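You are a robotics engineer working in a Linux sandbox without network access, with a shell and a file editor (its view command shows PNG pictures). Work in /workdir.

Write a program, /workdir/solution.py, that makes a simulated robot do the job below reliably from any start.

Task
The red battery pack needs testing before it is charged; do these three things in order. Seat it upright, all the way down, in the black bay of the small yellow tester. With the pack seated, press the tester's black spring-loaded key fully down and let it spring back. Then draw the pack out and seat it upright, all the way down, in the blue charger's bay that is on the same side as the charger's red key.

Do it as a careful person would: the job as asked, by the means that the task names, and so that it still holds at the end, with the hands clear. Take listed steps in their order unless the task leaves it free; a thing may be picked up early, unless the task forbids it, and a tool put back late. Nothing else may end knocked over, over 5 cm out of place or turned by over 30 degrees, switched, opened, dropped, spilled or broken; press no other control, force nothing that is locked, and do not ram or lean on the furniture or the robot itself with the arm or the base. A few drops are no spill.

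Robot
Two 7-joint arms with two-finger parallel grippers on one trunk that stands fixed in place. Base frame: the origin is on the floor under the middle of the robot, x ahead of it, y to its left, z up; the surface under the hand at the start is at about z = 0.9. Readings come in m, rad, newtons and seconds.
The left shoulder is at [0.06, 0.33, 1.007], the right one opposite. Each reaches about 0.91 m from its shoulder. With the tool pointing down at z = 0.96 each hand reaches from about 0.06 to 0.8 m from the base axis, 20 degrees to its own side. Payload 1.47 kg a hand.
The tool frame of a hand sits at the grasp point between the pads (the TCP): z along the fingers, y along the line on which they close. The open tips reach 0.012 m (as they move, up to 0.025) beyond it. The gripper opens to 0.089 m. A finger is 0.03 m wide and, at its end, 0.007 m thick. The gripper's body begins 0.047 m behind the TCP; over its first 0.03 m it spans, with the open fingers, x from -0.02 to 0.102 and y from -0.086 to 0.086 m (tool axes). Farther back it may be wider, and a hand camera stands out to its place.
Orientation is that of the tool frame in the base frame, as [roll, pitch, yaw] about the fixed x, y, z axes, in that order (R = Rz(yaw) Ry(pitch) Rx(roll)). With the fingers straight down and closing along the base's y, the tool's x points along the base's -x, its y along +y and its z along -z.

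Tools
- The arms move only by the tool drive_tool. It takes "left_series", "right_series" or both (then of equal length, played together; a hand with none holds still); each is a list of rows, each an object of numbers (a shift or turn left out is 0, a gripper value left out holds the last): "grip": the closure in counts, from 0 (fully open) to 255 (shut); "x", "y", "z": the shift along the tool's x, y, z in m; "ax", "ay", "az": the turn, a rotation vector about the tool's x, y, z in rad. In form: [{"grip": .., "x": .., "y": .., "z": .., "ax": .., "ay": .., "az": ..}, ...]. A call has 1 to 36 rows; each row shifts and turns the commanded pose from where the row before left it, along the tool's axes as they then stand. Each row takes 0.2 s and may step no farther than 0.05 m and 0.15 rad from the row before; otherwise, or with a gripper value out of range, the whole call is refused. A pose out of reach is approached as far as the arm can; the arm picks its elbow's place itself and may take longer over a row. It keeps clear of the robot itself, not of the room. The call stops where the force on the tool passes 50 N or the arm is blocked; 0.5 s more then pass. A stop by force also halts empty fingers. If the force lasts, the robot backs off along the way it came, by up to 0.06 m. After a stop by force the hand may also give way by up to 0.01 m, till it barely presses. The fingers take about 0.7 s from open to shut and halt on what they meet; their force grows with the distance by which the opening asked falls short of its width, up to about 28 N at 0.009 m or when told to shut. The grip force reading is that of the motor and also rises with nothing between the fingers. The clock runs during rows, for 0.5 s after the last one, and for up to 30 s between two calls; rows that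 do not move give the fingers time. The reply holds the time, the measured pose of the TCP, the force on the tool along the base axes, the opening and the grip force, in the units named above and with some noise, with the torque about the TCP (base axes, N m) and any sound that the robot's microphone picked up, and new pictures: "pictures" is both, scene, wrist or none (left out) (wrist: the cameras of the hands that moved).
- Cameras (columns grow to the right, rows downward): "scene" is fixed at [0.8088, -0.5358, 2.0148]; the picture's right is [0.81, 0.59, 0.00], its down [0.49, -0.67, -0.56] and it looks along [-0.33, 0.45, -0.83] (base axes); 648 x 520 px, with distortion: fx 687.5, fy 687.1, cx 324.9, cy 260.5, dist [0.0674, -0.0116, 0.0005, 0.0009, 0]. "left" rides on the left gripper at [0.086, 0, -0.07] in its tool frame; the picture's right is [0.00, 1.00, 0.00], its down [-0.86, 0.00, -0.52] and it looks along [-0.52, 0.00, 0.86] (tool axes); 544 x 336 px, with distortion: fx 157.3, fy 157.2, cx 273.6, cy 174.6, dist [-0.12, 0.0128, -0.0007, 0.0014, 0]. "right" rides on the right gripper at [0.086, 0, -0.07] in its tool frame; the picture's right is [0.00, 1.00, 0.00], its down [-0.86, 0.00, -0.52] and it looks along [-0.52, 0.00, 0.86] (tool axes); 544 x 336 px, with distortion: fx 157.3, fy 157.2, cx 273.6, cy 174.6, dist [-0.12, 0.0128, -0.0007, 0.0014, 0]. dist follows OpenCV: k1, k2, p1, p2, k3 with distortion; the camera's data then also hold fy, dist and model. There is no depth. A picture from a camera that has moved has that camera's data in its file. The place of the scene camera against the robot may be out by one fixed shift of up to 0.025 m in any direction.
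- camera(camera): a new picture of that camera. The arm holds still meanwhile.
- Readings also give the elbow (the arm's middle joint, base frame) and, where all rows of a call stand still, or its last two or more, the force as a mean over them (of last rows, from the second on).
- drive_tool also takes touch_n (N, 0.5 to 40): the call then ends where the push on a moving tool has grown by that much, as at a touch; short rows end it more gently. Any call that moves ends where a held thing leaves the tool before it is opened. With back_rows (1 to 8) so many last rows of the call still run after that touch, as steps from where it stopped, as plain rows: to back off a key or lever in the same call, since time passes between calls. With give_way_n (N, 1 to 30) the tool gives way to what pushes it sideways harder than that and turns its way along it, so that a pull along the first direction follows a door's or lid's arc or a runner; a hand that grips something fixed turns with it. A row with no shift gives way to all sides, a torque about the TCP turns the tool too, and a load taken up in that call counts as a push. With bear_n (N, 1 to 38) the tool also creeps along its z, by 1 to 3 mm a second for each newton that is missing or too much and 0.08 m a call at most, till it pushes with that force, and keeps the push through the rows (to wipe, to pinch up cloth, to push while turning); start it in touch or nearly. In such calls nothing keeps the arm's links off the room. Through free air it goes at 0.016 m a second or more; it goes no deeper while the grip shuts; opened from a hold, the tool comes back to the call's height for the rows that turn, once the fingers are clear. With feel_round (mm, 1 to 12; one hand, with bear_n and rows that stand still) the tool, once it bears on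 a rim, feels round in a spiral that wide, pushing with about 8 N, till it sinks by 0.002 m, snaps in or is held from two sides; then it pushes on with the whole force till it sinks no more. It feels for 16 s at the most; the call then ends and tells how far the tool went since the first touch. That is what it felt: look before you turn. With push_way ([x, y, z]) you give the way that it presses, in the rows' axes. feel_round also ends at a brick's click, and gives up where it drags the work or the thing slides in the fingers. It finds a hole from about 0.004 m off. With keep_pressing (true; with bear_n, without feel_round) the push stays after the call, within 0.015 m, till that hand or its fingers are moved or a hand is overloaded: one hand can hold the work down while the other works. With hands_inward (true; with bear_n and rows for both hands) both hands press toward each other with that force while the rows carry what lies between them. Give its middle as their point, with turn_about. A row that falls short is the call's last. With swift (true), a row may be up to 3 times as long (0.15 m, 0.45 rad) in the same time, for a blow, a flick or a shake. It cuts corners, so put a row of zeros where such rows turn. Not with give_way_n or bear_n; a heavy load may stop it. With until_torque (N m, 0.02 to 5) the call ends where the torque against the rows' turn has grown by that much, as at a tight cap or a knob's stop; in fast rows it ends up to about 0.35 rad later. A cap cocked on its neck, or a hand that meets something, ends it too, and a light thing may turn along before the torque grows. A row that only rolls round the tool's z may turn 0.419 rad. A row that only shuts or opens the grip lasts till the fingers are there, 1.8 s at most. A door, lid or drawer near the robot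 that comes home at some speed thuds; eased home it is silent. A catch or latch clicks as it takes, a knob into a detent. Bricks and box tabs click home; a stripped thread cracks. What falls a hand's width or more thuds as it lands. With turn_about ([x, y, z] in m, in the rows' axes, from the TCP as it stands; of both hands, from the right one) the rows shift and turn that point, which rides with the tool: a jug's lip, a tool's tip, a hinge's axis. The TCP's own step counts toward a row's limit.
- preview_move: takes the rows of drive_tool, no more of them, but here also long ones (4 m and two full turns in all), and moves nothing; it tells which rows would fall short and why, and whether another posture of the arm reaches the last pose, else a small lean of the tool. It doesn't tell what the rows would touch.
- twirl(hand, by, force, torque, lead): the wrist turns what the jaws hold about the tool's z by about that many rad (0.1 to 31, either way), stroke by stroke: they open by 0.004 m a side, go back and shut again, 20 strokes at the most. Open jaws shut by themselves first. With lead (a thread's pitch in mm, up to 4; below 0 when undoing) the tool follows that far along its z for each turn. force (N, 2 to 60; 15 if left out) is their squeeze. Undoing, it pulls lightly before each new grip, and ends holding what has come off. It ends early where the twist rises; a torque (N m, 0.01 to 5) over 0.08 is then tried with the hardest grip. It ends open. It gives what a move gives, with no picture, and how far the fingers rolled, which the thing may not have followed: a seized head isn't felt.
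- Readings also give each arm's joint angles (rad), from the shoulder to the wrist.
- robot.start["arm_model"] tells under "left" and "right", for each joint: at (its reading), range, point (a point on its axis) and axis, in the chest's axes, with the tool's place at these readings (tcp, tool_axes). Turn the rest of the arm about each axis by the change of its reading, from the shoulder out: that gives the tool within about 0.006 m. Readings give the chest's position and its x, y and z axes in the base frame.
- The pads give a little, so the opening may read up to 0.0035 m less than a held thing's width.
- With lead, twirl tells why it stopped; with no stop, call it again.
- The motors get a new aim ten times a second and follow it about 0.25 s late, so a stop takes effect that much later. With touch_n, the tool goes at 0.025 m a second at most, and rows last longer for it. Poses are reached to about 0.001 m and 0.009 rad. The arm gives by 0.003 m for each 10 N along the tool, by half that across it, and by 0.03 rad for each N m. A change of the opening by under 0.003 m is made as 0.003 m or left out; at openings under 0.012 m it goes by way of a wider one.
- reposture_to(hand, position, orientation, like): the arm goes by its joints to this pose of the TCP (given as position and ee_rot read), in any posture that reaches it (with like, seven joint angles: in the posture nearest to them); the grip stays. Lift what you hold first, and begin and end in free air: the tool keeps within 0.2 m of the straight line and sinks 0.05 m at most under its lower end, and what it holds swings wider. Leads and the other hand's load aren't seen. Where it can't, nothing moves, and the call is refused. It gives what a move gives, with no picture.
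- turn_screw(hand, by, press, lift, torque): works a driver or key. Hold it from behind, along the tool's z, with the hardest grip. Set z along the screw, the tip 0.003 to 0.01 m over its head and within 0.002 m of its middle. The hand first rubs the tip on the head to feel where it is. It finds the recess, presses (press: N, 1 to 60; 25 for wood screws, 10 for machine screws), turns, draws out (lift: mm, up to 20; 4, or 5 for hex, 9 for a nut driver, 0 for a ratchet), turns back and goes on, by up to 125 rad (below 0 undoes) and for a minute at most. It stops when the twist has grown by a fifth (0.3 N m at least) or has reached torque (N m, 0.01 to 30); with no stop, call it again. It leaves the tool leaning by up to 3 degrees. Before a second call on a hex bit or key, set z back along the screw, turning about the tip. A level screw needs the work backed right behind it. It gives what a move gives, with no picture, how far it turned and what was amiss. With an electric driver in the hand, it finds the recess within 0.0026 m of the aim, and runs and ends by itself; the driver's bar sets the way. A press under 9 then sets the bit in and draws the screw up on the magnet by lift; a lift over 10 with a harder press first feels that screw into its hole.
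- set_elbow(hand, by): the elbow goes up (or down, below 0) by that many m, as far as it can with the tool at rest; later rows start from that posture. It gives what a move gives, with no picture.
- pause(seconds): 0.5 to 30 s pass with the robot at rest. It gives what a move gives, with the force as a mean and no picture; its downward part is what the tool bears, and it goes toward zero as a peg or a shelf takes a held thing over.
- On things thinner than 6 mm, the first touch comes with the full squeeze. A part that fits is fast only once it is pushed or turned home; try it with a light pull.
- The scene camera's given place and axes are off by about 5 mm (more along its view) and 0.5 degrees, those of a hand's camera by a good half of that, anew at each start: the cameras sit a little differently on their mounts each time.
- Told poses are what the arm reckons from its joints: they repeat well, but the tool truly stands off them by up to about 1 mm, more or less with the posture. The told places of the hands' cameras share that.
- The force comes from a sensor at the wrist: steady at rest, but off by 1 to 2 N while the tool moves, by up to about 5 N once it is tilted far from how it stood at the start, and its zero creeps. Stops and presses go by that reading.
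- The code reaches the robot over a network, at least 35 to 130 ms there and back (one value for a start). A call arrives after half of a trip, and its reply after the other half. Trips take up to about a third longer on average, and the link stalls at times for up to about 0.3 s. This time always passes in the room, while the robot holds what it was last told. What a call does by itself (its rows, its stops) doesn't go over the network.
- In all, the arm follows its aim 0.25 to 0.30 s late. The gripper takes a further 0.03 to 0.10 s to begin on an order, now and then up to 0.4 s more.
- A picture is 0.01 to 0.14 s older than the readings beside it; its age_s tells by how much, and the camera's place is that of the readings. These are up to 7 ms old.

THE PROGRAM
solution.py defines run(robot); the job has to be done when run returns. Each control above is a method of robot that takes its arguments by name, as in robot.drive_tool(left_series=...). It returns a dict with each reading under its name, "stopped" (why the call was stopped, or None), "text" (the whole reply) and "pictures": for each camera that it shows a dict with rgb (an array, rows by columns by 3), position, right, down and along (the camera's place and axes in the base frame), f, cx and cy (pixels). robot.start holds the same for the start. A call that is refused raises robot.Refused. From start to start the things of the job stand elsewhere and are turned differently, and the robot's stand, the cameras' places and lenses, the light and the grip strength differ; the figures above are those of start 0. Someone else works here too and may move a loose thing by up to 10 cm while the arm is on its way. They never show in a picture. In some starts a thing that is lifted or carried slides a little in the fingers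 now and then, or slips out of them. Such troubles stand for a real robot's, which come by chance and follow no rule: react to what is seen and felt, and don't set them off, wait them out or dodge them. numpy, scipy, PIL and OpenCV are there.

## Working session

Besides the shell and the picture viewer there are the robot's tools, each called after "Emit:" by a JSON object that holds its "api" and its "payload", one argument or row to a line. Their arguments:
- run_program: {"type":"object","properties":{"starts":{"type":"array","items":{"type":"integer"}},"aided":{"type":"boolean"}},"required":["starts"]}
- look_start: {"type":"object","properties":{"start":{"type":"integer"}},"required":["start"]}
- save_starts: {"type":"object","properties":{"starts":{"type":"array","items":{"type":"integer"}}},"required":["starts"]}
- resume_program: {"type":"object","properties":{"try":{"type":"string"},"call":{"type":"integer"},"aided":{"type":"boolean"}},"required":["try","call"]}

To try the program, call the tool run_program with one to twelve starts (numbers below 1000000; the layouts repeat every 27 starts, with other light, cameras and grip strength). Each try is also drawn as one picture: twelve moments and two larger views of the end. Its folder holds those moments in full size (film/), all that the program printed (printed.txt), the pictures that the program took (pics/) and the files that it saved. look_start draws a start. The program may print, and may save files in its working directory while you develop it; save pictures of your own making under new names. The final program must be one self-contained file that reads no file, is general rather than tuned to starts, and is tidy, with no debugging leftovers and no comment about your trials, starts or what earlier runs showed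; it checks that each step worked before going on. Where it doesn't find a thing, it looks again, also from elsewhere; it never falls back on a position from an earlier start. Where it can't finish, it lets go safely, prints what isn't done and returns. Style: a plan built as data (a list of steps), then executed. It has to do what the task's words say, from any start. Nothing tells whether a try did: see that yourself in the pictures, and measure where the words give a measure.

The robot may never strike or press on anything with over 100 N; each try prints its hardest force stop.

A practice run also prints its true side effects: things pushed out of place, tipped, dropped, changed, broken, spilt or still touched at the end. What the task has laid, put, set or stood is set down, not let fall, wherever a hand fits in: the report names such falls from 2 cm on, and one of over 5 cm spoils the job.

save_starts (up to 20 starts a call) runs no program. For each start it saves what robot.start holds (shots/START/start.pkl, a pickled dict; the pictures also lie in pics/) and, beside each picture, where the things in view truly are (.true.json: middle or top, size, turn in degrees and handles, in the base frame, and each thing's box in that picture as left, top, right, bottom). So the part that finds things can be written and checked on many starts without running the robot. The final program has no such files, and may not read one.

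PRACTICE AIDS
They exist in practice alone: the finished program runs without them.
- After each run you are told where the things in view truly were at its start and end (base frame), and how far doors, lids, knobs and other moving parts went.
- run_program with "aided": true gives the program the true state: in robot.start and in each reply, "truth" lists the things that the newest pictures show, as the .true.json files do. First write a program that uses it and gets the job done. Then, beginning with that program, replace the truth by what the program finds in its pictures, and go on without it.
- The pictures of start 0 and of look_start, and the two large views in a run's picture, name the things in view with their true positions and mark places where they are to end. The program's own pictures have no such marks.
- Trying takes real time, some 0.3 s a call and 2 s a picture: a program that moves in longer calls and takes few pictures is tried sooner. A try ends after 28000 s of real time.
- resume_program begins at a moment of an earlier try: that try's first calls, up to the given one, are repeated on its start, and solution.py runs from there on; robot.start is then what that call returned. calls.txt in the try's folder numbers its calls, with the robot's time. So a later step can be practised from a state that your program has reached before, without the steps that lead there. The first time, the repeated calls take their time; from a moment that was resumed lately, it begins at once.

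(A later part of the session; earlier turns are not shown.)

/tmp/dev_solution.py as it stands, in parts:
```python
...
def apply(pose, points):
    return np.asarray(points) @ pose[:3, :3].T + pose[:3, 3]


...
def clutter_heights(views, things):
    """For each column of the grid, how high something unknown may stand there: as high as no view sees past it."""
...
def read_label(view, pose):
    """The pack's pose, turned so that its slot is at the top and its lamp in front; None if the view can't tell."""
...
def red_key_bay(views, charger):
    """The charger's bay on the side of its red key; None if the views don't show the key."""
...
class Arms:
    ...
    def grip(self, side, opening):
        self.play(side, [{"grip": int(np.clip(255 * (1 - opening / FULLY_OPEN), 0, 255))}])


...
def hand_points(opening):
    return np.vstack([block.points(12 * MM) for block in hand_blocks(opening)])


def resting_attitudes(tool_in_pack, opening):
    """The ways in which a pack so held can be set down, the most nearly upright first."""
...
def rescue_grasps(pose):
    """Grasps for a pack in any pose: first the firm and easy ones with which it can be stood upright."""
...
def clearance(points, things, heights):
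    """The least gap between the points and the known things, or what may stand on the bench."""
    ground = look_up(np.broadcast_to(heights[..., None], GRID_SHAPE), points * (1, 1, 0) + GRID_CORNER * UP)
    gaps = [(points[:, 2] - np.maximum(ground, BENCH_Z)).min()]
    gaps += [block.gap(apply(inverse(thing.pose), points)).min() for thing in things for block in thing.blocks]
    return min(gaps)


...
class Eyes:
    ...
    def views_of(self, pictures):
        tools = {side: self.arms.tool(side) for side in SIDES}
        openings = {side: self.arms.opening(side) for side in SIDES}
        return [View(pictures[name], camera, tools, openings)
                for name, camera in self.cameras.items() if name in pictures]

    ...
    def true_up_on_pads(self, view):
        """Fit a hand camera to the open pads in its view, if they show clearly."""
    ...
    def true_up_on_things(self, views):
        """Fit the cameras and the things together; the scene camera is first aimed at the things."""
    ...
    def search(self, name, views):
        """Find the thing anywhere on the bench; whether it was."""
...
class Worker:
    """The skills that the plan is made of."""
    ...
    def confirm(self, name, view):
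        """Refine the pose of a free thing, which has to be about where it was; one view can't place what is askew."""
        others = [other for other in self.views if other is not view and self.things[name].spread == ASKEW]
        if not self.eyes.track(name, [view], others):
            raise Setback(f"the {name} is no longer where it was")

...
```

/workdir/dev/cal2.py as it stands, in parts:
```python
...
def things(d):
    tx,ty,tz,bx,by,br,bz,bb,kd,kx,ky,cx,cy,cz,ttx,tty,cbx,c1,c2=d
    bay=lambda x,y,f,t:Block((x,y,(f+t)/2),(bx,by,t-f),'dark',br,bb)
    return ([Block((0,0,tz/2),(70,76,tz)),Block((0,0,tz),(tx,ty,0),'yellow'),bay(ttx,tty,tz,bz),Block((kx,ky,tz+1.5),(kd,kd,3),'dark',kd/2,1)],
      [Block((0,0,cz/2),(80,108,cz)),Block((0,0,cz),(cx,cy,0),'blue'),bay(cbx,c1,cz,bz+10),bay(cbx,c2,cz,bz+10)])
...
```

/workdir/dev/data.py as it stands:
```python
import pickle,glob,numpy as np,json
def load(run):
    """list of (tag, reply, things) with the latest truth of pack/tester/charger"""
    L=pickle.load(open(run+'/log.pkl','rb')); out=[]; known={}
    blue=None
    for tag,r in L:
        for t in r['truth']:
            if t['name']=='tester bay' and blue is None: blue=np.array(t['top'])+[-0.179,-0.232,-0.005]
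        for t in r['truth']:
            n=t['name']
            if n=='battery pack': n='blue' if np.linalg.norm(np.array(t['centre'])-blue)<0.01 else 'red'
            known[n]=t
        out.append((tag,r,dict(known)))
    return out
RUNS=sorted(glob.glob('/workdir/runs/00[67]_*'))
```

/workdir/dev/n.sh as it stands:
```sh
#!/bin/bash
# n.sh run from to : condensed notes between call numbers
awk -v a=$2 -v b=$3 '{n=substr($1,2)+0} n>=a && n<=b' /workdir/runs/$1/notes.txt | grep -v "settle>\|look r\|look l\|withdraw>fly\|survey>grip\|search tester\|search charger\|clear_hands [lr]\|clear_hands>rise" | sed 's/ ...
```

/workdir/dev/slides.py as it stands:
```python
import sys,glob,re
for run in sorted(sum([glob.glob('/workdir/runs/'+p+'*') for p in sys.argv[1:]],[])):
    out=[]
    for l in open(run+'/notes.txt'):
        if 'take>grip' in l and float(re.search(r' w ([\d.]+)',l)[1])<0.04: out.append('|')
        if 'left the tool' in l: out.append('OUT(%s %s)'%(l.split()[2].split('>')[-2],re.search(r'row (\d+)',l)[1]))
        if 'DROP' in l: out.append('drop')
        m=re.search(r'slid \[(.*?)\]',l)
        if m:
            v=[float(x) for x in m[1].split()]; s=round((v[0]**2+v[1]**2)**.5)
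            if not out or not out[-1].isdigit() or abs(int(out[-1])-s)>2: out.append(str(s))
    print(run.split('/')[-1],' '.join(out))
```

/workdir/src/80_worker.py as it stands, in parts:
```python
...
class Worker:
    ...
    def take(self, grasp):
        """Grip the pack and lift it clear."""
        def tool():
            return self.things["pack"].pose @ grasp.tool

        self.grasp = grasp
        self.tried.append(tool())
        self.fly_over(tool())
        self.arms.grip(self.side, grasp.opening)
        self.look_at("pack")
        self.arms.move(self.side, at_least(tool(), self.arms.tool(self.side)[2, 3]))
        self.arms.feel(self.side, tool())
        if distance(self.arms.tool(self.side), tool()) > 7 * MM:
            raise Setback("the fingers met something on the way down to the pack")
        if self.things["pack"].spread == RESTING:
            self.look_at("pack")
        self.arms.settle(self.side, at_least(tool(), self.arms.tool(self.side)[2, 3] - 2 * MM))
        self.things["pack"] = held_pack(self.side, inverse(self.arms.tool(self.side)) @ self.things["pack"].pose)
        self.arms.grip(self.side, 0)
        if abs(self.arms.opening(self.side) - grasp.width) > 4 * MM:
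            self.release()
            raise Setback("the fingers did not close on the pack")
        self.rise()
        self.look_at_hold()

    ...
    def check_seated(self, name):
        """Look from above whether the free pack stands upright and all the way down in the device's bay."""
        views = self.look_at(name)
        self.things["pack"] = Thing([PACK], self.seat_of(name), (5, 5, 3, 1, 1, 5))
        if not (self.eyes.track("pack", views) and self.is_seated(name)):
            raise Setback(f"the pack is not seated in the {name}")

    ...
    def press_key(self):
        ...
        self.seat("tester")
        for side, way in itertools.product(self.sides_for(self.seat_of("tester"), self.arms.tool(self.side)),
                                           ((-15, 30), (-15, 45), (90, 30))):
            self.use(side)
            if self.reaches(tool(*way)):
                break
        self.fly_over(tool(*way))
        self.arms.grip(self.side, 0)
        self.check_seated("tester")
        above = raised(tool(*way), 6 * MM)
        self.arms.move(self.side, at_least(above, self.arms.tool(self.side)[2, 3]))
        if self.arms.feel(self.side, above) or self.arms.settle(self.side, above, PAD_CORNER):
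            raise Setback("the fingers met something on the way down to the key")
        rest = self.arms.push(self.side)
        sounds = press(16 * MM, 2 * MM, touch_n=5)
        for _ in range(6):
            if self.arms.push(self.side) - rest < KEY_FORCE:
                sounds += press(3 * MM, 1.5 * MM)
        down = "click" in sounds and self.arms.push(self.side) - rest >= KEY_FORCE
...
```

```bash
cd /workdir && python3 - <<'P'
def sub(path, old, new, n=1):
    s=open(path).read(); assert s.count(old)==n,(path,old,s.count(old)); open(path,'w').write(s.replace(old,new))
sub('src/80_worker.py','''        self.arms.grip(self.side, 0)
        self.check_seated("tester")
''','''        self.check_seated("tester")
        self.arms.grip(self.side, 0)
''')
P
python3 dev/slides.py 011; for r in 011_start18 011_start5 011_start2; do echo == $r; grep -B1 "left the tool" runs/$r/notes.txt | cut -c1-190; done
```

```text
011_start1 | drop | 1 | OUT(rise 4) 1 | | 2 | 0
011_start14 | 1 | 3 drop | 1 | 4 | 2
011_start16 | 0 drop | 1 OUT(rise 5) | | 3 | 1 | 4 1
011_start18 | OUT(rise 5) | 1 4 1 | 1 5 drop | | 2 | | 2 | | 3 | OUT(rise 6) | | 2 | | OUT(rise 5) | OUT(rise 5) | OUT(rise 7) | 1 OUT(feel 7) | | 2 | 1 5 0
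011_start19 | 1 9 drop | 2 | 2 | 2 | 0 8 0 | 1 8 1 | 1 8 0 | 1 7 0 | 1 9 1 | 1 9 1 | 1 8 1 | 1 8 0 | 1 8 0
011_start2 | drop | 4 1 | OUT(look_at_hold 1) | 2 | 26 31 OUT(lay_down 11) | OUT(rise 6) | 1 | | 4 0 | 2
011_start3 | 0 drop | | 1 | 1 | 2
011_start5 | drop | | 1 | | 0 | OUT(rise 6) | 1 OUT(insert 7) | OUT(rise 5) | 31 34 | 2
== 011_start18
[30 51.4] seat>fetch>take_for_seating>take>grip r [ 415.1 -186.6  957.3] F [-0.9, 1.1, 0.4] w 0.034 q7 -1.059  
[31 52.6] seat>fetch>take_for_seating>take>rise>move r [ 414.2 -187.  1030.5] F [-0.5, 0.8, -0.1] w 0.0 q7 -0.969  stopped in row 5 (right hand): the held thing left the tool; the comma
--
[349 490.1] seat>fetch>take_anyhow>take>grip l [364.7  79.1 954.6] F [0.3, 0.5, 1.0] w 0.034 q7 1.93  
[350 492.0] seat>fetch>take_anyhow>take>rise>move l [ 365.    79.8 1071.1] F [0.2, 0.7, 0.8] w 0.0 q7 1.447 thud stopped in row 6 (left hand): the held thing left the tool; the comman
--
[449 628.5] seat>fetch>take_anyhow>take>grip r [404.5 -57.5 955. ] F [-0.4, 2.1, 1.2] w 0.02 q7 0.03  
[450 629.9] seat>fetch>take_anyhow>take>rise>move r [ 404.6  -58.1 1044.8] F [-0.6, 1.9, 0.9] w 0.0 q7 0.035  stopped in row 5 (right hand): the held thing left the tool; the comma
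--
[487 691.0] seat>fetch>take_anyhow>take>grip r [364.8 -35.5 935.4] F [-0.2, 0.8, -0.5] w 0.034 q7 -2.342  
[488 692.5] seat>fetch>take_anyhow>take>rise>move r [ 364.9  -35.7 1024. ] F [-0.1, 1.3, -0.8] w 0.0 q7 -2.049  stopped in row 5 (right hand): the held thing left the tool; the comma
--
[525 752.0] seat>fetch>take_anyhow>take>grip r [352.1 -26.7 935.1] F [0.1, 1.2, -0.1] w 0.034 q7 1.19  
[526 754.0] seat>fetch>take_anyhow>take>rise>move r [ 352.9  -27.6 1064.5] F [-0.1, 1.1, -0.2] w 0.0 q7 1.361  stopped in row 7 (right hand): the held thing left the tool; the comma
--
[572 830.0] seat>fetch>set_down>lay_down>fly r [ 405.7    5.1 1064.8] F [1.7, -0.4, -0.8] w 0.034 q7 -0.084  
[573 831.7] seat>fetch>set_down>lay_down>feel>move r [ 406.8    6.1 1031.2] F [1.7, -0.9, -0.1] w 0.0 q7 -0.098 thud stopped in row 7 (right hand): the held thing left the tool; the comma
== 011_start5
[180 310.6] seat>fetch>take_for_seating>take>grip l [356.5 -12.2 957.3] F [1.2, -0.9, 0.6] w 0.0339 q7 1.614  
[181 312.7] seat>fetch>take_for_seating>take>rise>move l [ 355.8  -11.6 1064.8] F [1.0, -1.0, 0.3] w 0.0 q7 1.496 thud stopped in row 6 (left hand): the held thing left the tool; the comman
--
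[224 375.1]     track_held pack True [0.95 0.95 0.95] [ 356.4  -14.2 1038.4] -1.1 lean 0.7  slid [-0.1 -0.8 -0.9] ('TRUE', [0.357, -0.015, 1.04], -91.0, 0)
[226 377.3] seat>insert>fly l [ 486.6   48.4 1066.5] F [1.4, -1.1, 0.3] w 0.0 q7 1.183 thud stopped in row 7 (left hand): the held thing left the tool; the comman
--
[264 431.8] seat>fetch>take_for_seating>take>grip l [437.2  29.4 957. ] F [1.2, -1.0, -0.1] w 0.0339 q7 1.419  
[265 433.2] seat>fetch>take_for_seating>take>rise>move l [ 437.6   29.1 1030.3] F [1.7, -1.3, 0.2] w 0.0 q7 1.33  stopped in row 5 (left hand): the held thing left the tool; the comman
== 011_start2
[121 193.1] seat>fetch>take_for_seating>take>rise>move l [ 359.9   -9.4 1066.2] F [0.1, -0.2, -0.3] w 0.0301 q7 0.972 thud 
[122 193.5] seat>fetch>take_for_seating>take>look_at_hold>look l [ 360.1   -9.2 1065.7] F [0.0, -0.3, -0.1] w 0.0 q7 0.974  stopped in row 1 (left hand): the held thing left the tool; the co
--
[221 338.5]     track_held pack True [0.9  0.9  0.89] [ 715.7  -19.9 1039.8] -0.3 lean 1.4  slid [ -0.1 -30.3 -11.4] ('TRUE', [0.716, -0.021, 1.039], -90.0, 2)
[224 345.1] clear_hands>set_down>lay_down>fly r [ 457.2  -13.2 1092. ] F [-0.6, 0.2, -0.3] w 0.0 q7 0.876  stopped in row 11 (right hand): the held thing left the tool; the comm
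--
[261 414.1] seat>fetch>take_anyhow>take>grip r [440.7 -76.6 932. ] F [0.3, -0.2, -0.3] w 0.0339 q7 -2.403  
[262 415.6] seat>fetch>take_anyhow>take>rise>move r [ 440.6  -76.7 1026.9] F [0.0, -0.2, -0.6] w 0.0 q7 -2.208  stopped in row 6 (right hand): the held thing left the tool; the comma
```

```bash
cd /workdir && dev/n.sh 011_start19 30 330 | grep -v "route\|reaches" | head -120
```

```text
[30 58.5] track_held pack True [0.88 0.87 0.87] [ 383.6 -217.6 1040.8] 108.7 lean 0.3 slid [-0.1 0.7 0. ] ([0.383, -0.218, 1.04], 19.0, 0)
[32 62.9] insert>fly r [ 568.3 112.3 1064.3] Fz -0.5 w 0.034 q7 0.84 
[33 63.9] track_held pack True [0.8 0.8 0.67] [ 561.4 111.9 1039.8] 0.1 lean 16.3 slid [-8.7 0.2 16.1] ([0.57, 0.112, 1.04], -90.0, 1)
[33 63.9] track tester True [0.95] [614.8 100.3 899.9] -0.1 lean 0.0 
[34 63.9] DROP {'kind': np.str_('insert>fly'), 'n': 2, 'u': 0.9263385906483146, 'seen': 2} 3
[35 67.9] insert>fly r [ 628.7 112.1 1065.6] Fz 0.6 w 0.0 q7 1.0 
[43 77.3] survey>look_round>grip r [ 580. -119.8 1150.1] Fz 0.7 w 0.0888 q7 0.602 
[46 83.3] survey>look_round>grip l [ 580.1 120.4 1150. ] Fz 0.0 w 0.0888 q7 0.569 
[51 89.0] survey>look_round>grip r [ 380.3 -219.9 1140.5] Fz 0.6 w 0.0888 q7 0.826 
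[54 92.3] survey>look_round>grip l [ 380.3 220.3 1139.5] Fz 0.5 w 0.0888 q7 0.583 
[56 94.4] search pack True [0.76 0.76 0.62] [519.1 154.3 909.3] -55.2 lean 89.5 ASKEW ([0.52, 0.154, 0.91], -145.0, 90)
[61 104.7] study_pack>fly l [ 519.2 154.1 1065.1] Fz -0.3 w 0.0888 q7 0.396 
[62 107.7] study_pack>feel>move l [ 518.9 154.6 1010.4] Fz 0.3 w 0.0888 q7 0.387 
[63 108.7] search pack True [0.8 0.79 0.76] [518.8 154.3 909.7] -54.9 lean 89.1 ASKEW ([0.52, 0.154, 0.91], -145.0, 90)
[63 108.7] track pack True [0.91] [518.7 154.3 909.5] -55.1 lean 89.4 ASKEW ([0.52, 0.154, 0.91], -145.0, 90)
[66 120.2] take_anyhow>take>fly l [ 524.9 142.6 1065.4] Fz -0.1 w 0.0888 q7 2.424 
[67 121.4] take_anyhow>take>grip l [ 524.6 143.4 1064.7] Fz 0.1 w 0.0489 q7 2.424 
[68 122.5] track pack True [0.99] [519. 154.1 909.8] -55.0 lean 89.4 ASKEW ([0.52, 0.154, 0.91], -145.0, 90)
[69 123.4] take_anyhow>take>move l [ 524.5 143.3 1063.5] Fz 0.4 w 0.0489 q7 2.426 
[70 129.2] take_anyhow>take>feel>move l [525.5 142.7 935.1] Fz 0.3 w 0.0489 q7 2.627 
[75 133.5] take_anyhow>take>grip l [526.3 143.3 933.4] Fz 0.0 w 0.034 q7 2.632 
[76 135.5] take_anyhow>take>rise>move l [ 525.3 144.2 1053.3] Fz -0.7 w 0.034 q7 2.429 
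[77 136.5] track_held pack True [0.81 0.81 0.81] [ 519. 153.9 1028.8] -55.1 lean 90.5 slid [0.7 1.4 1. ] ([0.519, 0.155, 1.03], -145.0, 90)
[78 137.5] set_down>rise>move l [ 524.2 143.8 1055. ] Fz -0.6 w 0.034 q7 2.429 
[79 138.5] track_held pack True [0.83 0.83 0.83] [ 517.7 153.6 1030.9] -55.1 lean 90.5 slid [0.7 1.3 1.1] ([0.518, 0.154, 1.032], -145.0, 90)
[203 154.2] clear_hands>set_down>rise>move l [ 524. 144.7 1057. ] Fz -0.8 w 0.034 q7 2.416 
[204 155.3] track_held pack True [0.82 0.82 0.82] [ 517.3 154.4 1032.9] -55.2 lean 90.8 slid [0.7 1.3 1.4] ([0.517, 0.155, 1.034], -145.0, 90)
[207 163.6] clear_hands>set_down>lay_down>fly l [ 347.7 -10.8 1065.8] Fz -0.7 w 0.034 q7 1.648 
[208 164.6] track_held pack True [0.88 0.88 0.88] [ 359.4 -10.4 1041.3] -179.8 lean 91.5 slid [0.8 1.4 2.9] ([0.361, -0.011, 1.042], 90.0, 89)
[210 165.9] clear_hands>set_down>lay_down>fly l [ 349.3 -10. 1064.6] Fz -0.6 w 0.034 q7 1.625 
[211 171.6] clear_hands>set_down>lay_down>feel>move l [348. -9.2 942. ] Fz -0.2 w 0.034 q7 1.881 
[212 173.6] clear_hands>set_down>lay_down>feel>move l [348.1 -11.1 935.4] Fz 1.1 w 0.034 q7 1.902 row 7 (left hand): touch
[213 174.6] clear_hands>set_down>lay_down>release>grip l [347.9 -9.6 935.1] Fz 0.2 w 0.0491 q7 1.902 
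[214 176.6] clear_hands>set_down>lay_down>release>rise>move l [ 348.3 -10.6 1064.8] Fz -0.2 w 0.0491 q7 1.62 
[218 181.3] survey>look_round>grip l [ 480.5 150.2 1119.9] Fz 0.2 w 0.0888 q7 1.023 
[221 185.5] survey>look_round>grip r [ 480.3 -149.7 1120.1] Fz 1.0 w 0.0888 q7 0.84 
[226 190.4] survey>look_round>grip l [ 580.2 120.9 1150.3] Fz 0.2 w 0.0888 q7 0.768 
[229 192.9] survey>look_round>grip r [ 579.6 -119.7 1150.5] Fz 1.0 w 0.0888 q7 0.613 
[231 195.1] search pack True [0.83 0.74 0.73] [360.9 -10.5 913. ] 4.1 lean 91.6 ASKEW ([0.36, -0.01, 0.91], 90.0, 90)
[236 209.4] study_pack>fly l [ 360.7 -11.2 1065.5] Fz 0.2 w 0.0888 q7 1.571 
[237 212.4] study_pack>feel>move l [ 360.6 -10.4 1010.2] Fz 0.4 w 0.0888 q7 1.546 
[238 213.5] search pack True [0.7 0.7 0.68] [358.7 -10.3 910.1] 0.8 lean 86.6 ASKEW ([0.36, -0.01, 0.91], 90.0, 90)
[238 213.5] track pack True [0.85] [358.2 -11. 909.5] 1.3 lean 86.1 ASKEW ([0.36, -0.01, 0.91], 90.0, 90)
[243 233.0] take_anyhow>take>fly r [ 358.7 -7.7 1065.9] Fz 0.4 w 0.0888 q7 -1.827 
[244 234.2] take_anyhow>take>grip r [ 358.2 -7.7 1066.1] Fz 0.5 w 0.0489 q7 -1.826 
[245 235.3] track pack True [0.63] [358.8 -10.4 910.2] -179.5 lean 92.9 ASKEW ([0.36, -0.01, 0.91], 90.0, 90)
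[246 236.5] take_anyhow>take>move r [ 359.2 -9.8 1065.6] Fz 0.6 w 0.0489 q7 -1.82 
[247 242.5] take_anyhow>take>feel>move r [358.8 -8. 931.5] Fz 0.7 w 0.0489 q7 -1.759 
[252 247.0] take_anyhow>take>grip r [359. -9.3 932. ] Fz 1.0 w 0.0348 q7 -1.761 
[253 249.0] take_anyhow>take>rise>move r [ 358.8 -9.5 1065.2] Fz -0.3 w 0.0348 q7 -1.822 
[254 250.0] track_held pack True [0.81 0.81 0.81] [ 360.1 -11.3 1044. ] -179.8 lean 89.4 slid [-0.7 -1.5 -3.5] ([0.36, -0.011, 1.043], 90.0, 90)
[255 251.0] set_down>rise>move r [ 358.8 -9.6 1064.9] Fz 0.1 w 0.0348 q7 -1.822 
[256 252.0] track_held pack True [0.83 0.83 0.83] [ 359.8 -11.2 1044.6] -179.8 lean 88.8 slid [-1.2 -1.2 -4.1] ([0.36, -0.011, 1.043], 90.0, 90)
[259 255.9] set_down>lay_down>fly r [ 328.6 51.1 1065.1] Fz 0.2 w 0.0348 q7 -1.74 
[260 256.9] track_held pack True [0.83 0.83 0.83] [ 330.1 50.6 1044.4] 179.8 lean 90.3 slid [-0.7 -1.5 -3.7] ([0.33, 0.051, 1.043], 90.0, 91)
[262 258.3] set_down>lay_down>fly r [ 328.7 49.6 1065.2] Fz 0.5 w 0.0348 q7 -1.742 
[263 264.1] set_down>lay_down>feel>move r [327.5 49.8 937.9] Fz 0.2 w 0.0348 q7 -1.693 
[264 265.7] set_down>lay_down>feel>move r [327.8 50.3 932.5] Fz 0.2 w 0.0343 q7 -1.695 row 5 (right hand): touch
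[265 266.7] set_down>lay_down>release>grip r [327.8 50.3 932.5] Fz 1.0 w 0.0483 q7 -1.695 
[266 268.7] set_down>lay_down>release>rise>move r [ 327.6 50. 1065.9] Fz 1.0 w 0.0483 q7 -1.758 
[273 280.6] survey>look_round>grip r [ 379.4 -219.2 1140.1] Fz 1.5 w 0.0883 q7 0.881 
[276 285.5] survey>look_round>grip l [ 379.1 220.8 1140. ] Fz 0.2 w 0.0888 q7 1.18 
[281 290.5] survey>look_round>grip r [ 480.4 -149.8 1120.1] Fz 1.3 w 0.0883 q7 0.873 
[284 293.4] survey>look_round>grip l [ 480.5 149.7 1120.4] Fz 0.3 w 0.0888 q7 1.185 
[286 295.5] search pack True [0.74 0.7 0.55] [327.1 47.7 908.9] 3.3 lean 90.0 ASKEW ([0.329, 0.049, 0.91], 91.0, 90)
[291 310.6] study_pack>fly l [ 326.7 47.5 1064.2] Fz 0.5 w 0.0888 q7 1.772 
[292 313.4] study_pack>feel>move l [ 326.7 47.4 1010.4] Fz 0.6 w 0.0888 q7 1.792 
[293 314.4] search pack True [0.73 0.7 0.52] [326.6 47.4 908.9] 0.9 lean 89.0 ASKEW ([0.329, 0.049, 0.91], 91.0, 90)
[293 314.4] track pack True [0.84] [326.5 47.4 909. ] 0.9 lean 89.1 ASKEW ([0.329, 0.049, 0.91], 91.0, 90)
[296 325.4] take_anyhow>take>fly l [ 326.1 52.4 1064.7] Fz 0.3 w 0.0888 q7 2.756 
[297 326.5] take_anyhow>take>grip l [ 326.4 52.5 1064.8] Fz -0.2 w 0.0799 q7 2.754 
[298 327.5] track pack True [0.75] [327.9 48.4 909.7] -178.7 lean 89.5 ASKEW ([0.329, 0.049, 0.91], 91.0, 90)
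[299 328.9] take_anyhow>take>move l [ 328.4 50.7 1065.1] Fz 0.0 w 0.0799 q7 2.717 
[300 335.0] take_anyhow>take>feel>move l [325.8 50.5 932.8] Fz 0.2 w 0.0799 q7 2.724 
[302 337.5] take_anyhow>take>grip l [328.4 51. 931.7] Fz 0.2 w 0.0645 q7 2.714 
[303 339.6] take_anyhow>take>rise>move l [ 328. 50.5 1064.7] Fz -0.4 w 0.0645 q7 2.723 
[304 340.6] track_held pack True [0.92 0.91 0.91] [ 327.9 48.3 1042.1] -178.9 lean 89.6 slid [ 0.5 -0. 0.2] ([0.328, 0.049, 1.043], 91.0, 90)
[305 341.6] set_down>rise>move l [ 328.1 50.6 1064.7] Fz -0.7 w 0.0645 q7 2.723 
[306 342.6] track_held pack True [0.92 0.92 0.92] [ 328. 48.3 1042.2] -178.9 lean 89.6 slid [ 0.5 -0.1 0.2] ([0.328, 0.049, 1.043], 91.0, 90)
[309 347.0] set_down>lay_down>fly l [ 390.4 -10.2 1065.2] Fz -1.0 w 0.0645 q7 2.337 
[310 348.0] track_held pack True [0.94 0.94 0.94] [ 390.2 -10. 1042.4] 179.9 lean 90.0 slid [0.6 0. 0.2] ([0.391, -0.009, 1.043], 89.0, 90)
[312 349.3] set_down>lay_down>fly l [ 390.4 -10. 1065. ] Fz -1.1 w 0.0645 q7 2.334 
[313 354.9] set_down>lay_down>feel>move l [389.3 -10.1 938.3] Fz -0.5 w 0.0645 q7 2.288 
[314 356.6] set_down>lay_down>feel>move l [389. -10. 933.4] Fz 0.6 w 0.0645 q7 2.283 row 5 (left hand): touch
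[315 357.6] set_down>lay_down>release>grip l [389. -10. 933.4] Fz 0.1 w 0.0805 q7 2.283 
[316 359.6] set_down>lay_down>release>rise>move l [ 389.8 -9.6 1065.9] Fz -0.5 w 0.0805 q7 2.34 
[323 368.6] survey>look_round>grip l [ 580.9 120.9 1151.1] Fz 0.2 w 0.0888 q7 0.963 
[326 373.2] survey>look_round>grip r [ 580.4 -120.1 1149.9] Fz 1.6 w 0.0883 q7 0.632 
```

```bash
cd /workdir && sed -n '/^\[80 /,/^\[100 /p' runs/011_start19/notes.txt | cut -c1-230 | head -24; python3 - <<'P'
import pickle
log=pickle.load(open('runs/011_start19/log2.pkl','rb'))
for i in (79,80,81,204,205):
    n,kw,r,w=log[i]; print(i+1,w,len(list(kw.values())[0]),r['text'][:600])
print(log[78][2]['left_joint angles'],log[78][2]['left_ee_rot'])
print([ (j['range']) for j in log[0][2]['arm_model']['left']['joints']] if 'joints' in log[0][2]['arm_model']['left'] else log[0][2]['arm_model']['left']['range'])
P
```

```text
[80 138.5] seat>fetch>set_down>reaches>route left hand would fall short: row 1 (row 1: the arm is stretched; short by 0.007 m and 0.0 rad; another posture of the arm reaches the last pose)
[81 138.5] seat>fetch>set_down>reaches>route left hand would fall short: row 1, 2, 3, 4, 5, 6, 7, 8, 9, 10, 11, 12 (row 1: the arm is stretched; short by 0.007 m and 0.0 rad; another posture of the arm reaches the l
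[82 138.5] seat>fetch>set_down>reaches>route left hand would fall short: row 1 (row 1: the arm is stretched; short by 0.007 m and 0.0 rad; another posture of the arm reaches the last pose)
[83 138.5] seat>fetch>set_down>reaches>route left hand would fall short: row 1, 2, 3, 4, 5, 6, 7, 8, 9, 10, 11, 12 (row 1: the arm is stretched; short by 0.007 m and 0.0 rad; another posture of the arm reaches the l
[84 138.5] seat>fetch>set_down>reaches>route left hand would fall short: row 1 (row 1: the arm is stretched; short by 0.007 m and 0.0 rad; another posture of the arm reaches the last pose)
[85 138.5] seat>fetch>set_down>reaches>route left hand would fall short: row 1, 2, 3, 4, 5, 6, 7, 8, 9, 10, 11 (row 1: the arm is stretched; short by 0.007 m and 0.0 rad; another posture of the arm reaches the last 
[86 138.5] seat>fetch>set_down>reaches>route left hand would fall short: row 1 (row 1: the arm is stretched; short by 0.007 m and 0.0 rad; another posture of the arm reaches the last pose)
[87 138.5] seat>fetch>set_down>reaches>route left hand would fall short: row 1, 2, 3, 4, 5, 6, 7, 8, 9, 10, 11, 12, 13, 14, 15 (row 1: the arm is stretched; short by 0.007 m and 0.0 rad; another posture of the arm r
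[88 138.5] seat>fetch>set_down>reaches>route left hand would fall short: row 1 (row 1: the arm is stretched; short by 0.007 m and 0.0 rad; another posture of the arm reaches the last pose)
[89 138.5] seat>fetch>set_down>reaches>route left hand would fall short: row 1, 2, 3, 4, 5, 6, 7, 8, 9 (row 1: the arm is stretched; short by 0.007 m and 0.0 rad; another posture of the arm reaches the last pose)
[90 138.5] seat>fetch>set_down>reaches>route left hand would fall short: row 1 (row 1: the arm is stretched; short by 0.007 m and 0.0 rad; another posture of the arm reaches the last pose)
[91 138.5] seat>fetch>set_down>reaches>route left hand would fall short: row 1, 16, 17, 18 (row 1: the arm is stretched; short by 0.007 m and 0.0 rad; another posture of the arm reaches the last pose)
[92 138.5] seat>fetch>set_down>reaches>route left hand would fall short: row 1 (row 1: the arm is stretched; short by 0.007 m and 0.0 rad; another posture of the arm reaches the last pose)
[93 138.5] seat>fetch>set_down>reaches>route left hand would fall short: row 1, 2, 3, 4, 5, 6, 7 (row 1: the arm is stretched; short by 0.007 m and 0.0 rad; another posture of the arm reaches the last pose)
[94 138.5] seat>fetch>set_down>reaches>route left hand would fall short: row 1 (row 1: the arm is stretched; short by 0.007 m and 0.0 rad; another posture of the arm reaches the last pose)
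[95 138.5] seat>fetch>set_down>reaches>route left hand would fall short: row 1, 2, 3, 4, 5 (row 1: the arm is stretched; short by 0.007 m and 0.0 rad; another posture of the arm reaches the last pose)
[96 138.5] seat>fetch>set_down>reaches>route left hand would fall short: row 1 (row 1: the arm is stretched; short by 0.007 m and 0.0 rad; another posture of the arm reaches the last pose)
[97 138.5] seat>fetch>set_down>reaches>route left hand would fall short: row 1, 2, 3, 4, 5, 6, 7, 8, 9, 10, 11, 12 (row 1: the arm is stretched; short by 0.007 m and 0.0 rad; another posture of the arm reaches the l
[98 138.5] seat>fetch>set_down>reaches>route left hand would fall short: row 1 (row 1: the arm is stretched; short by 0.007 m and 0.0 rad; another posture of the arm reaches the last pose)
[99 138.5] seat>fetch>set_down>reaches>route left hand would fall short: row 1, 2, 3, 4, 5, 6, 7, 8, 9, 10, 11, 12, 14 (row 1: the arm is stretched; short by 0.007 m and 0.0 rad; another posture of the arm reaches t
[100 138.5] seat>fetch>set_down>reaches>route left hand would fall short: row 1 (row 1: the arm is stretched; short by 0.007 m and 0.0 rad; another posture of the arm reaches the last pose)
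80 seat>fetch>set_down>reaches>route 8 left hand would fall short: row 1 (row 1: the arm is stretched; short by 0.007 m and 0.0 rad; another posture of the arm reaches the last pose)
81 seat>fetch>set_down>reaches>route 13 left hand would fall short: row 1, 2, 3, 4, 5, 6, 7, 8, 9, 10, 11, 12 (row 1: the arm is stretched; short by 0.007 m and 0.0 rad; another posture of the arm reaches the last pose)
82 seat>fetch>set_down>reaches>route 6 left hand would fall short: row 1 (row 1: the arm is stretched; short by 0.007 m and 0.0 rad; another posture of the arm reaches the last pose)
205 clear_hands>set_down>reaches>route 8 every row is in reach
206 clear_hands>set_down>lay_down>fly>route 8 every row is in reach
[0.639, 0.986, -0.325, 0.393, -0.222, 2.435, 2.429] [3.122, -0.772, 2.196]
[[-3.05433, 3.05433], [-2.02458, 2.05949], [-3.05433, 3.05433], [-0.05236, 3.15905], [-3.05433, 3.05433], [-1.65806, 3.10669], [-3.05433, 3.05433]]
```

```bash
cd /workdir/dev && cat > replay.py <<'P'
"""Replays a recorded run through the present src (same replies, in order) up to a call; returns the worker."""
from lib import *
import pickle
class Stop(Exception): pass
def state(run, upto):
    """Eyes/cameras trued as in the first survey, plus views since the last clear_hands before call `upto`."""
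    log=pickle.load(open(f'../runs/{run}/log2.pkl','rb'))
    class R: start=log[0][2]; Refused=ValueError
    W=Worker(R); truth={}
    for i,(n,kw,r,w) in enumerate(log[:upto]):
        if not isinstance(r,dict) or n=='preview_move': continue
        for t in r.get('truth',[]):
            nm=t['name']
            if nm=='battery pack' and 'tester bay' in truth and np.linalg.norm(np.array(t['centre'])-np.array(truth['tester bay']['top'])-[-0.179,-0.232,-0.005])<0.012: nm='blue'
            truth[nm]=t
        if i==0: continue
        W.arms.readings.update(r)
        if 'clear_hands>rise' in w or w.endswith('clear_hands>withdraw>fly'): W.views=[]
        if r.get('pictures'):
            side='left' if 'left_series' in kw else 'right'
            V=W.eyes.views_of({c:r['pictures'][c] for c in [side,'scene'] if c in r['pictures']})
            for v in V: v.call=i+1; v.where=w
            W.views+=V; W.side=side
            if 'survey' in w and not W.trued_up:
                W.eyes.true_up_on_pads(V[0])
                if len(V)>1:
                    hv=[v for v in W.views if v.camera.hand]
                    if all([nm in W.things or W.eyes.search(nm,hv) for nm in ('tester','charger','pack')]):
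                        W.bays['charger']=red_key_bay(hv,W.things['charger']); W.eyes.true_up_on_things(W.views); W.trued_up=True
    return W,log,truth
def heights_image(H,mark=()):
    im=cv2.applyColorMap(((H-0.9)/0.12*255).astype(np.uint8)[::-1,::-1],cv2.COLORMAP_JET); im=cv2.resize(im,None,fx=4,fy=4,interpolation=0)
    for p in mark:
        c=(p-GRID_CORNER)/CELL; cv2.circle(im,(int((GRID_SHAPE[1]-.5-c[1])*4),int((GRID_SHAPE[0]-.5-c[0])*4)),1,(255,255,255),-1)
    return im
P
cat > v2.py <<'P'
from replay import *
run,n=sys.argv[1],int(sys.argv[2])
W,log,truth=state(run,n); print(len(W.views),truth['battery pack'])
W.things.pop('pack'); print(W.eyes.search('pack',W.views)); W.confirm('pack',W.views[-2])
rd=read_label(W.views[-2],W.things['pack'].pose); print('read',rd)
if rd is not None: W.things['pack'].pose=rd
pose=W.things['pack'].pose; H=clutter_heights(W.views,W.things.values())
for g in rescue_grasps(pose)[:14]:
    T=pose@g.tool; P=apply(T,hand_points(g.opening))
    print((T[:3,3]-pose[:3,3])*1000,'z',T[:3,2],'x',T[:3,0],round(g.opening*1000),[int(a[2,2]) for a in resting_attitudes(g.tool,g.opening)],'room',round(clearance(P,W.things.values(),H)*1000,1),'low',round(P[:,2].min()*1000,1))
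cv2.imwrite('t.png',heights_image(H,apply(pose,PACK.vertices))[200:,150:750])
P
OMP_NUM_THREADS=1 python3 v2.py 011_start19 293; sed -n '/^\[293 /,/^\[296 /p' ../runs/011_start19/notes.txt | cut -c1-200
```

```text
8 {'name': 'battery pack', 'centre': [0.329, 0.049, 0.91], 'size': [0.034, 0.02, 0.064], 'yaw': 91.0, 'tilt': 90, 'foot_top_z': [0.9, 0.92]}
True
read [[ 0.02  0.02 -1.    0.33]
 [-0.26 -0.97 -0.02  0.05]
 [-0.97  0.26 -0.02  0.91]
 [ 0.    0.    0.    1.  ]]
[-4.53  5.59 21.23] z [ 0.83 -0.13 -0.54] x [0.56 0.22 0.8 ] 49 [1, 0] room -2.7 low 897.3
[-3.35  6.22 23.5 ] z [ 0.59 -0.2  -0.78] x [-0.81 -0.16 -0.57] 49 [1, 0] room -2.4 low 897.6
[-14.     5.81  22.63] z [ 0.72 -0.17 -0.67] x [0.69 0.2  0.69] 49 [1, 0] room -2.7 low 897.3
[-14.53   5.39  21.07] z [ 0.83 -0.13 -0.54] x [0.56 0.22 0.8 ] 49 [1, 0] room -2.9 low 897.1
[-13.35   6.01  23.35] z [ 0.59 -0.2  -0.78] x [-0.81 -0.16 -0.57] 49 [1, 0] room -2.5 low 897.5
[-4.01  6.01 22.78] z [ 0.72 -0.17 -0.67] x [-0.69 -0.2  -0.69] 49 [1] room -13.1 low 886.9
[-14.     5.81  22.63] z [ 0.72 -0.17 -0.67] x [-0.69 -0.2  -0.69] 49 [1] room -13.2 low 886.8
[-25.     5.59  22.46] z [ 0.72 -0.17 -0.67] x [0.69 0.2  0.69] 49 [1, 0] room -2.8 low 897.2
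[-25.53   5.16  20.91] z [ 0.83 -0.13 -0.54] x [0.56 0.22 0.8 ] 49 [1, 0] room -3.0 low 897.0
[-24.35   5.79  23.18] z [ 0.59 -0.2  -0.78] x [-0.81 -0.16 -0.57] 49 [1, 0] room -2.7 low 897.3
[-4.53  5.59 21.23] z [ 0.83 -0.13 -0.54] x [0.56 0.22 0.8 ] 41 [1, 0] room -2.2 low 897.8
[-3.35  6.22 23.5 ] z [ 0.59 -0.2  -0.78] x [-0.81 -0.16 -0.57] 41 [1, 0] room -2.1 low 897.9
[-14.     5.81  22.63] z [ 0.72 -0.17 -0.67] x [0.69 0.2  0.69] 41 [1, 0] room -2.3 low 897.7
[-25.     5.59  22.46] z [ 0.72 -0.17 -0.67] x [-0.69 -0.2  -0.69] 49 [1] room -13.4 low 886.6
[293 314.4] seat>fetch>study_pack>look l [ 326.8   47.4 1010.6] F [0.4, -0.3, 0.6] w 0.0888 q7 1.791  
[293 314.4]     search pack True [0.73 0.7  0.52] [326.6  47.4 908.9] 0.9 lean 89.0 ASKEW  ('TRUE', [0.329, 0.049, 0.91], 91.0, 90)
[293 314.4]     track pack True [0.84] [326.5  47.4 909. ] 0.9 lean 89.1 ASKEW  ('TRUE', [0.329, 0.049, 0.91], 91.0, 90)
[296 325.4] seat>fetch>take_anyhow>take>fly l [ 326.1   52.4 1064.7] F [-0.3, -0.2, 0.3] w 0.0888 q7 2.756  
```

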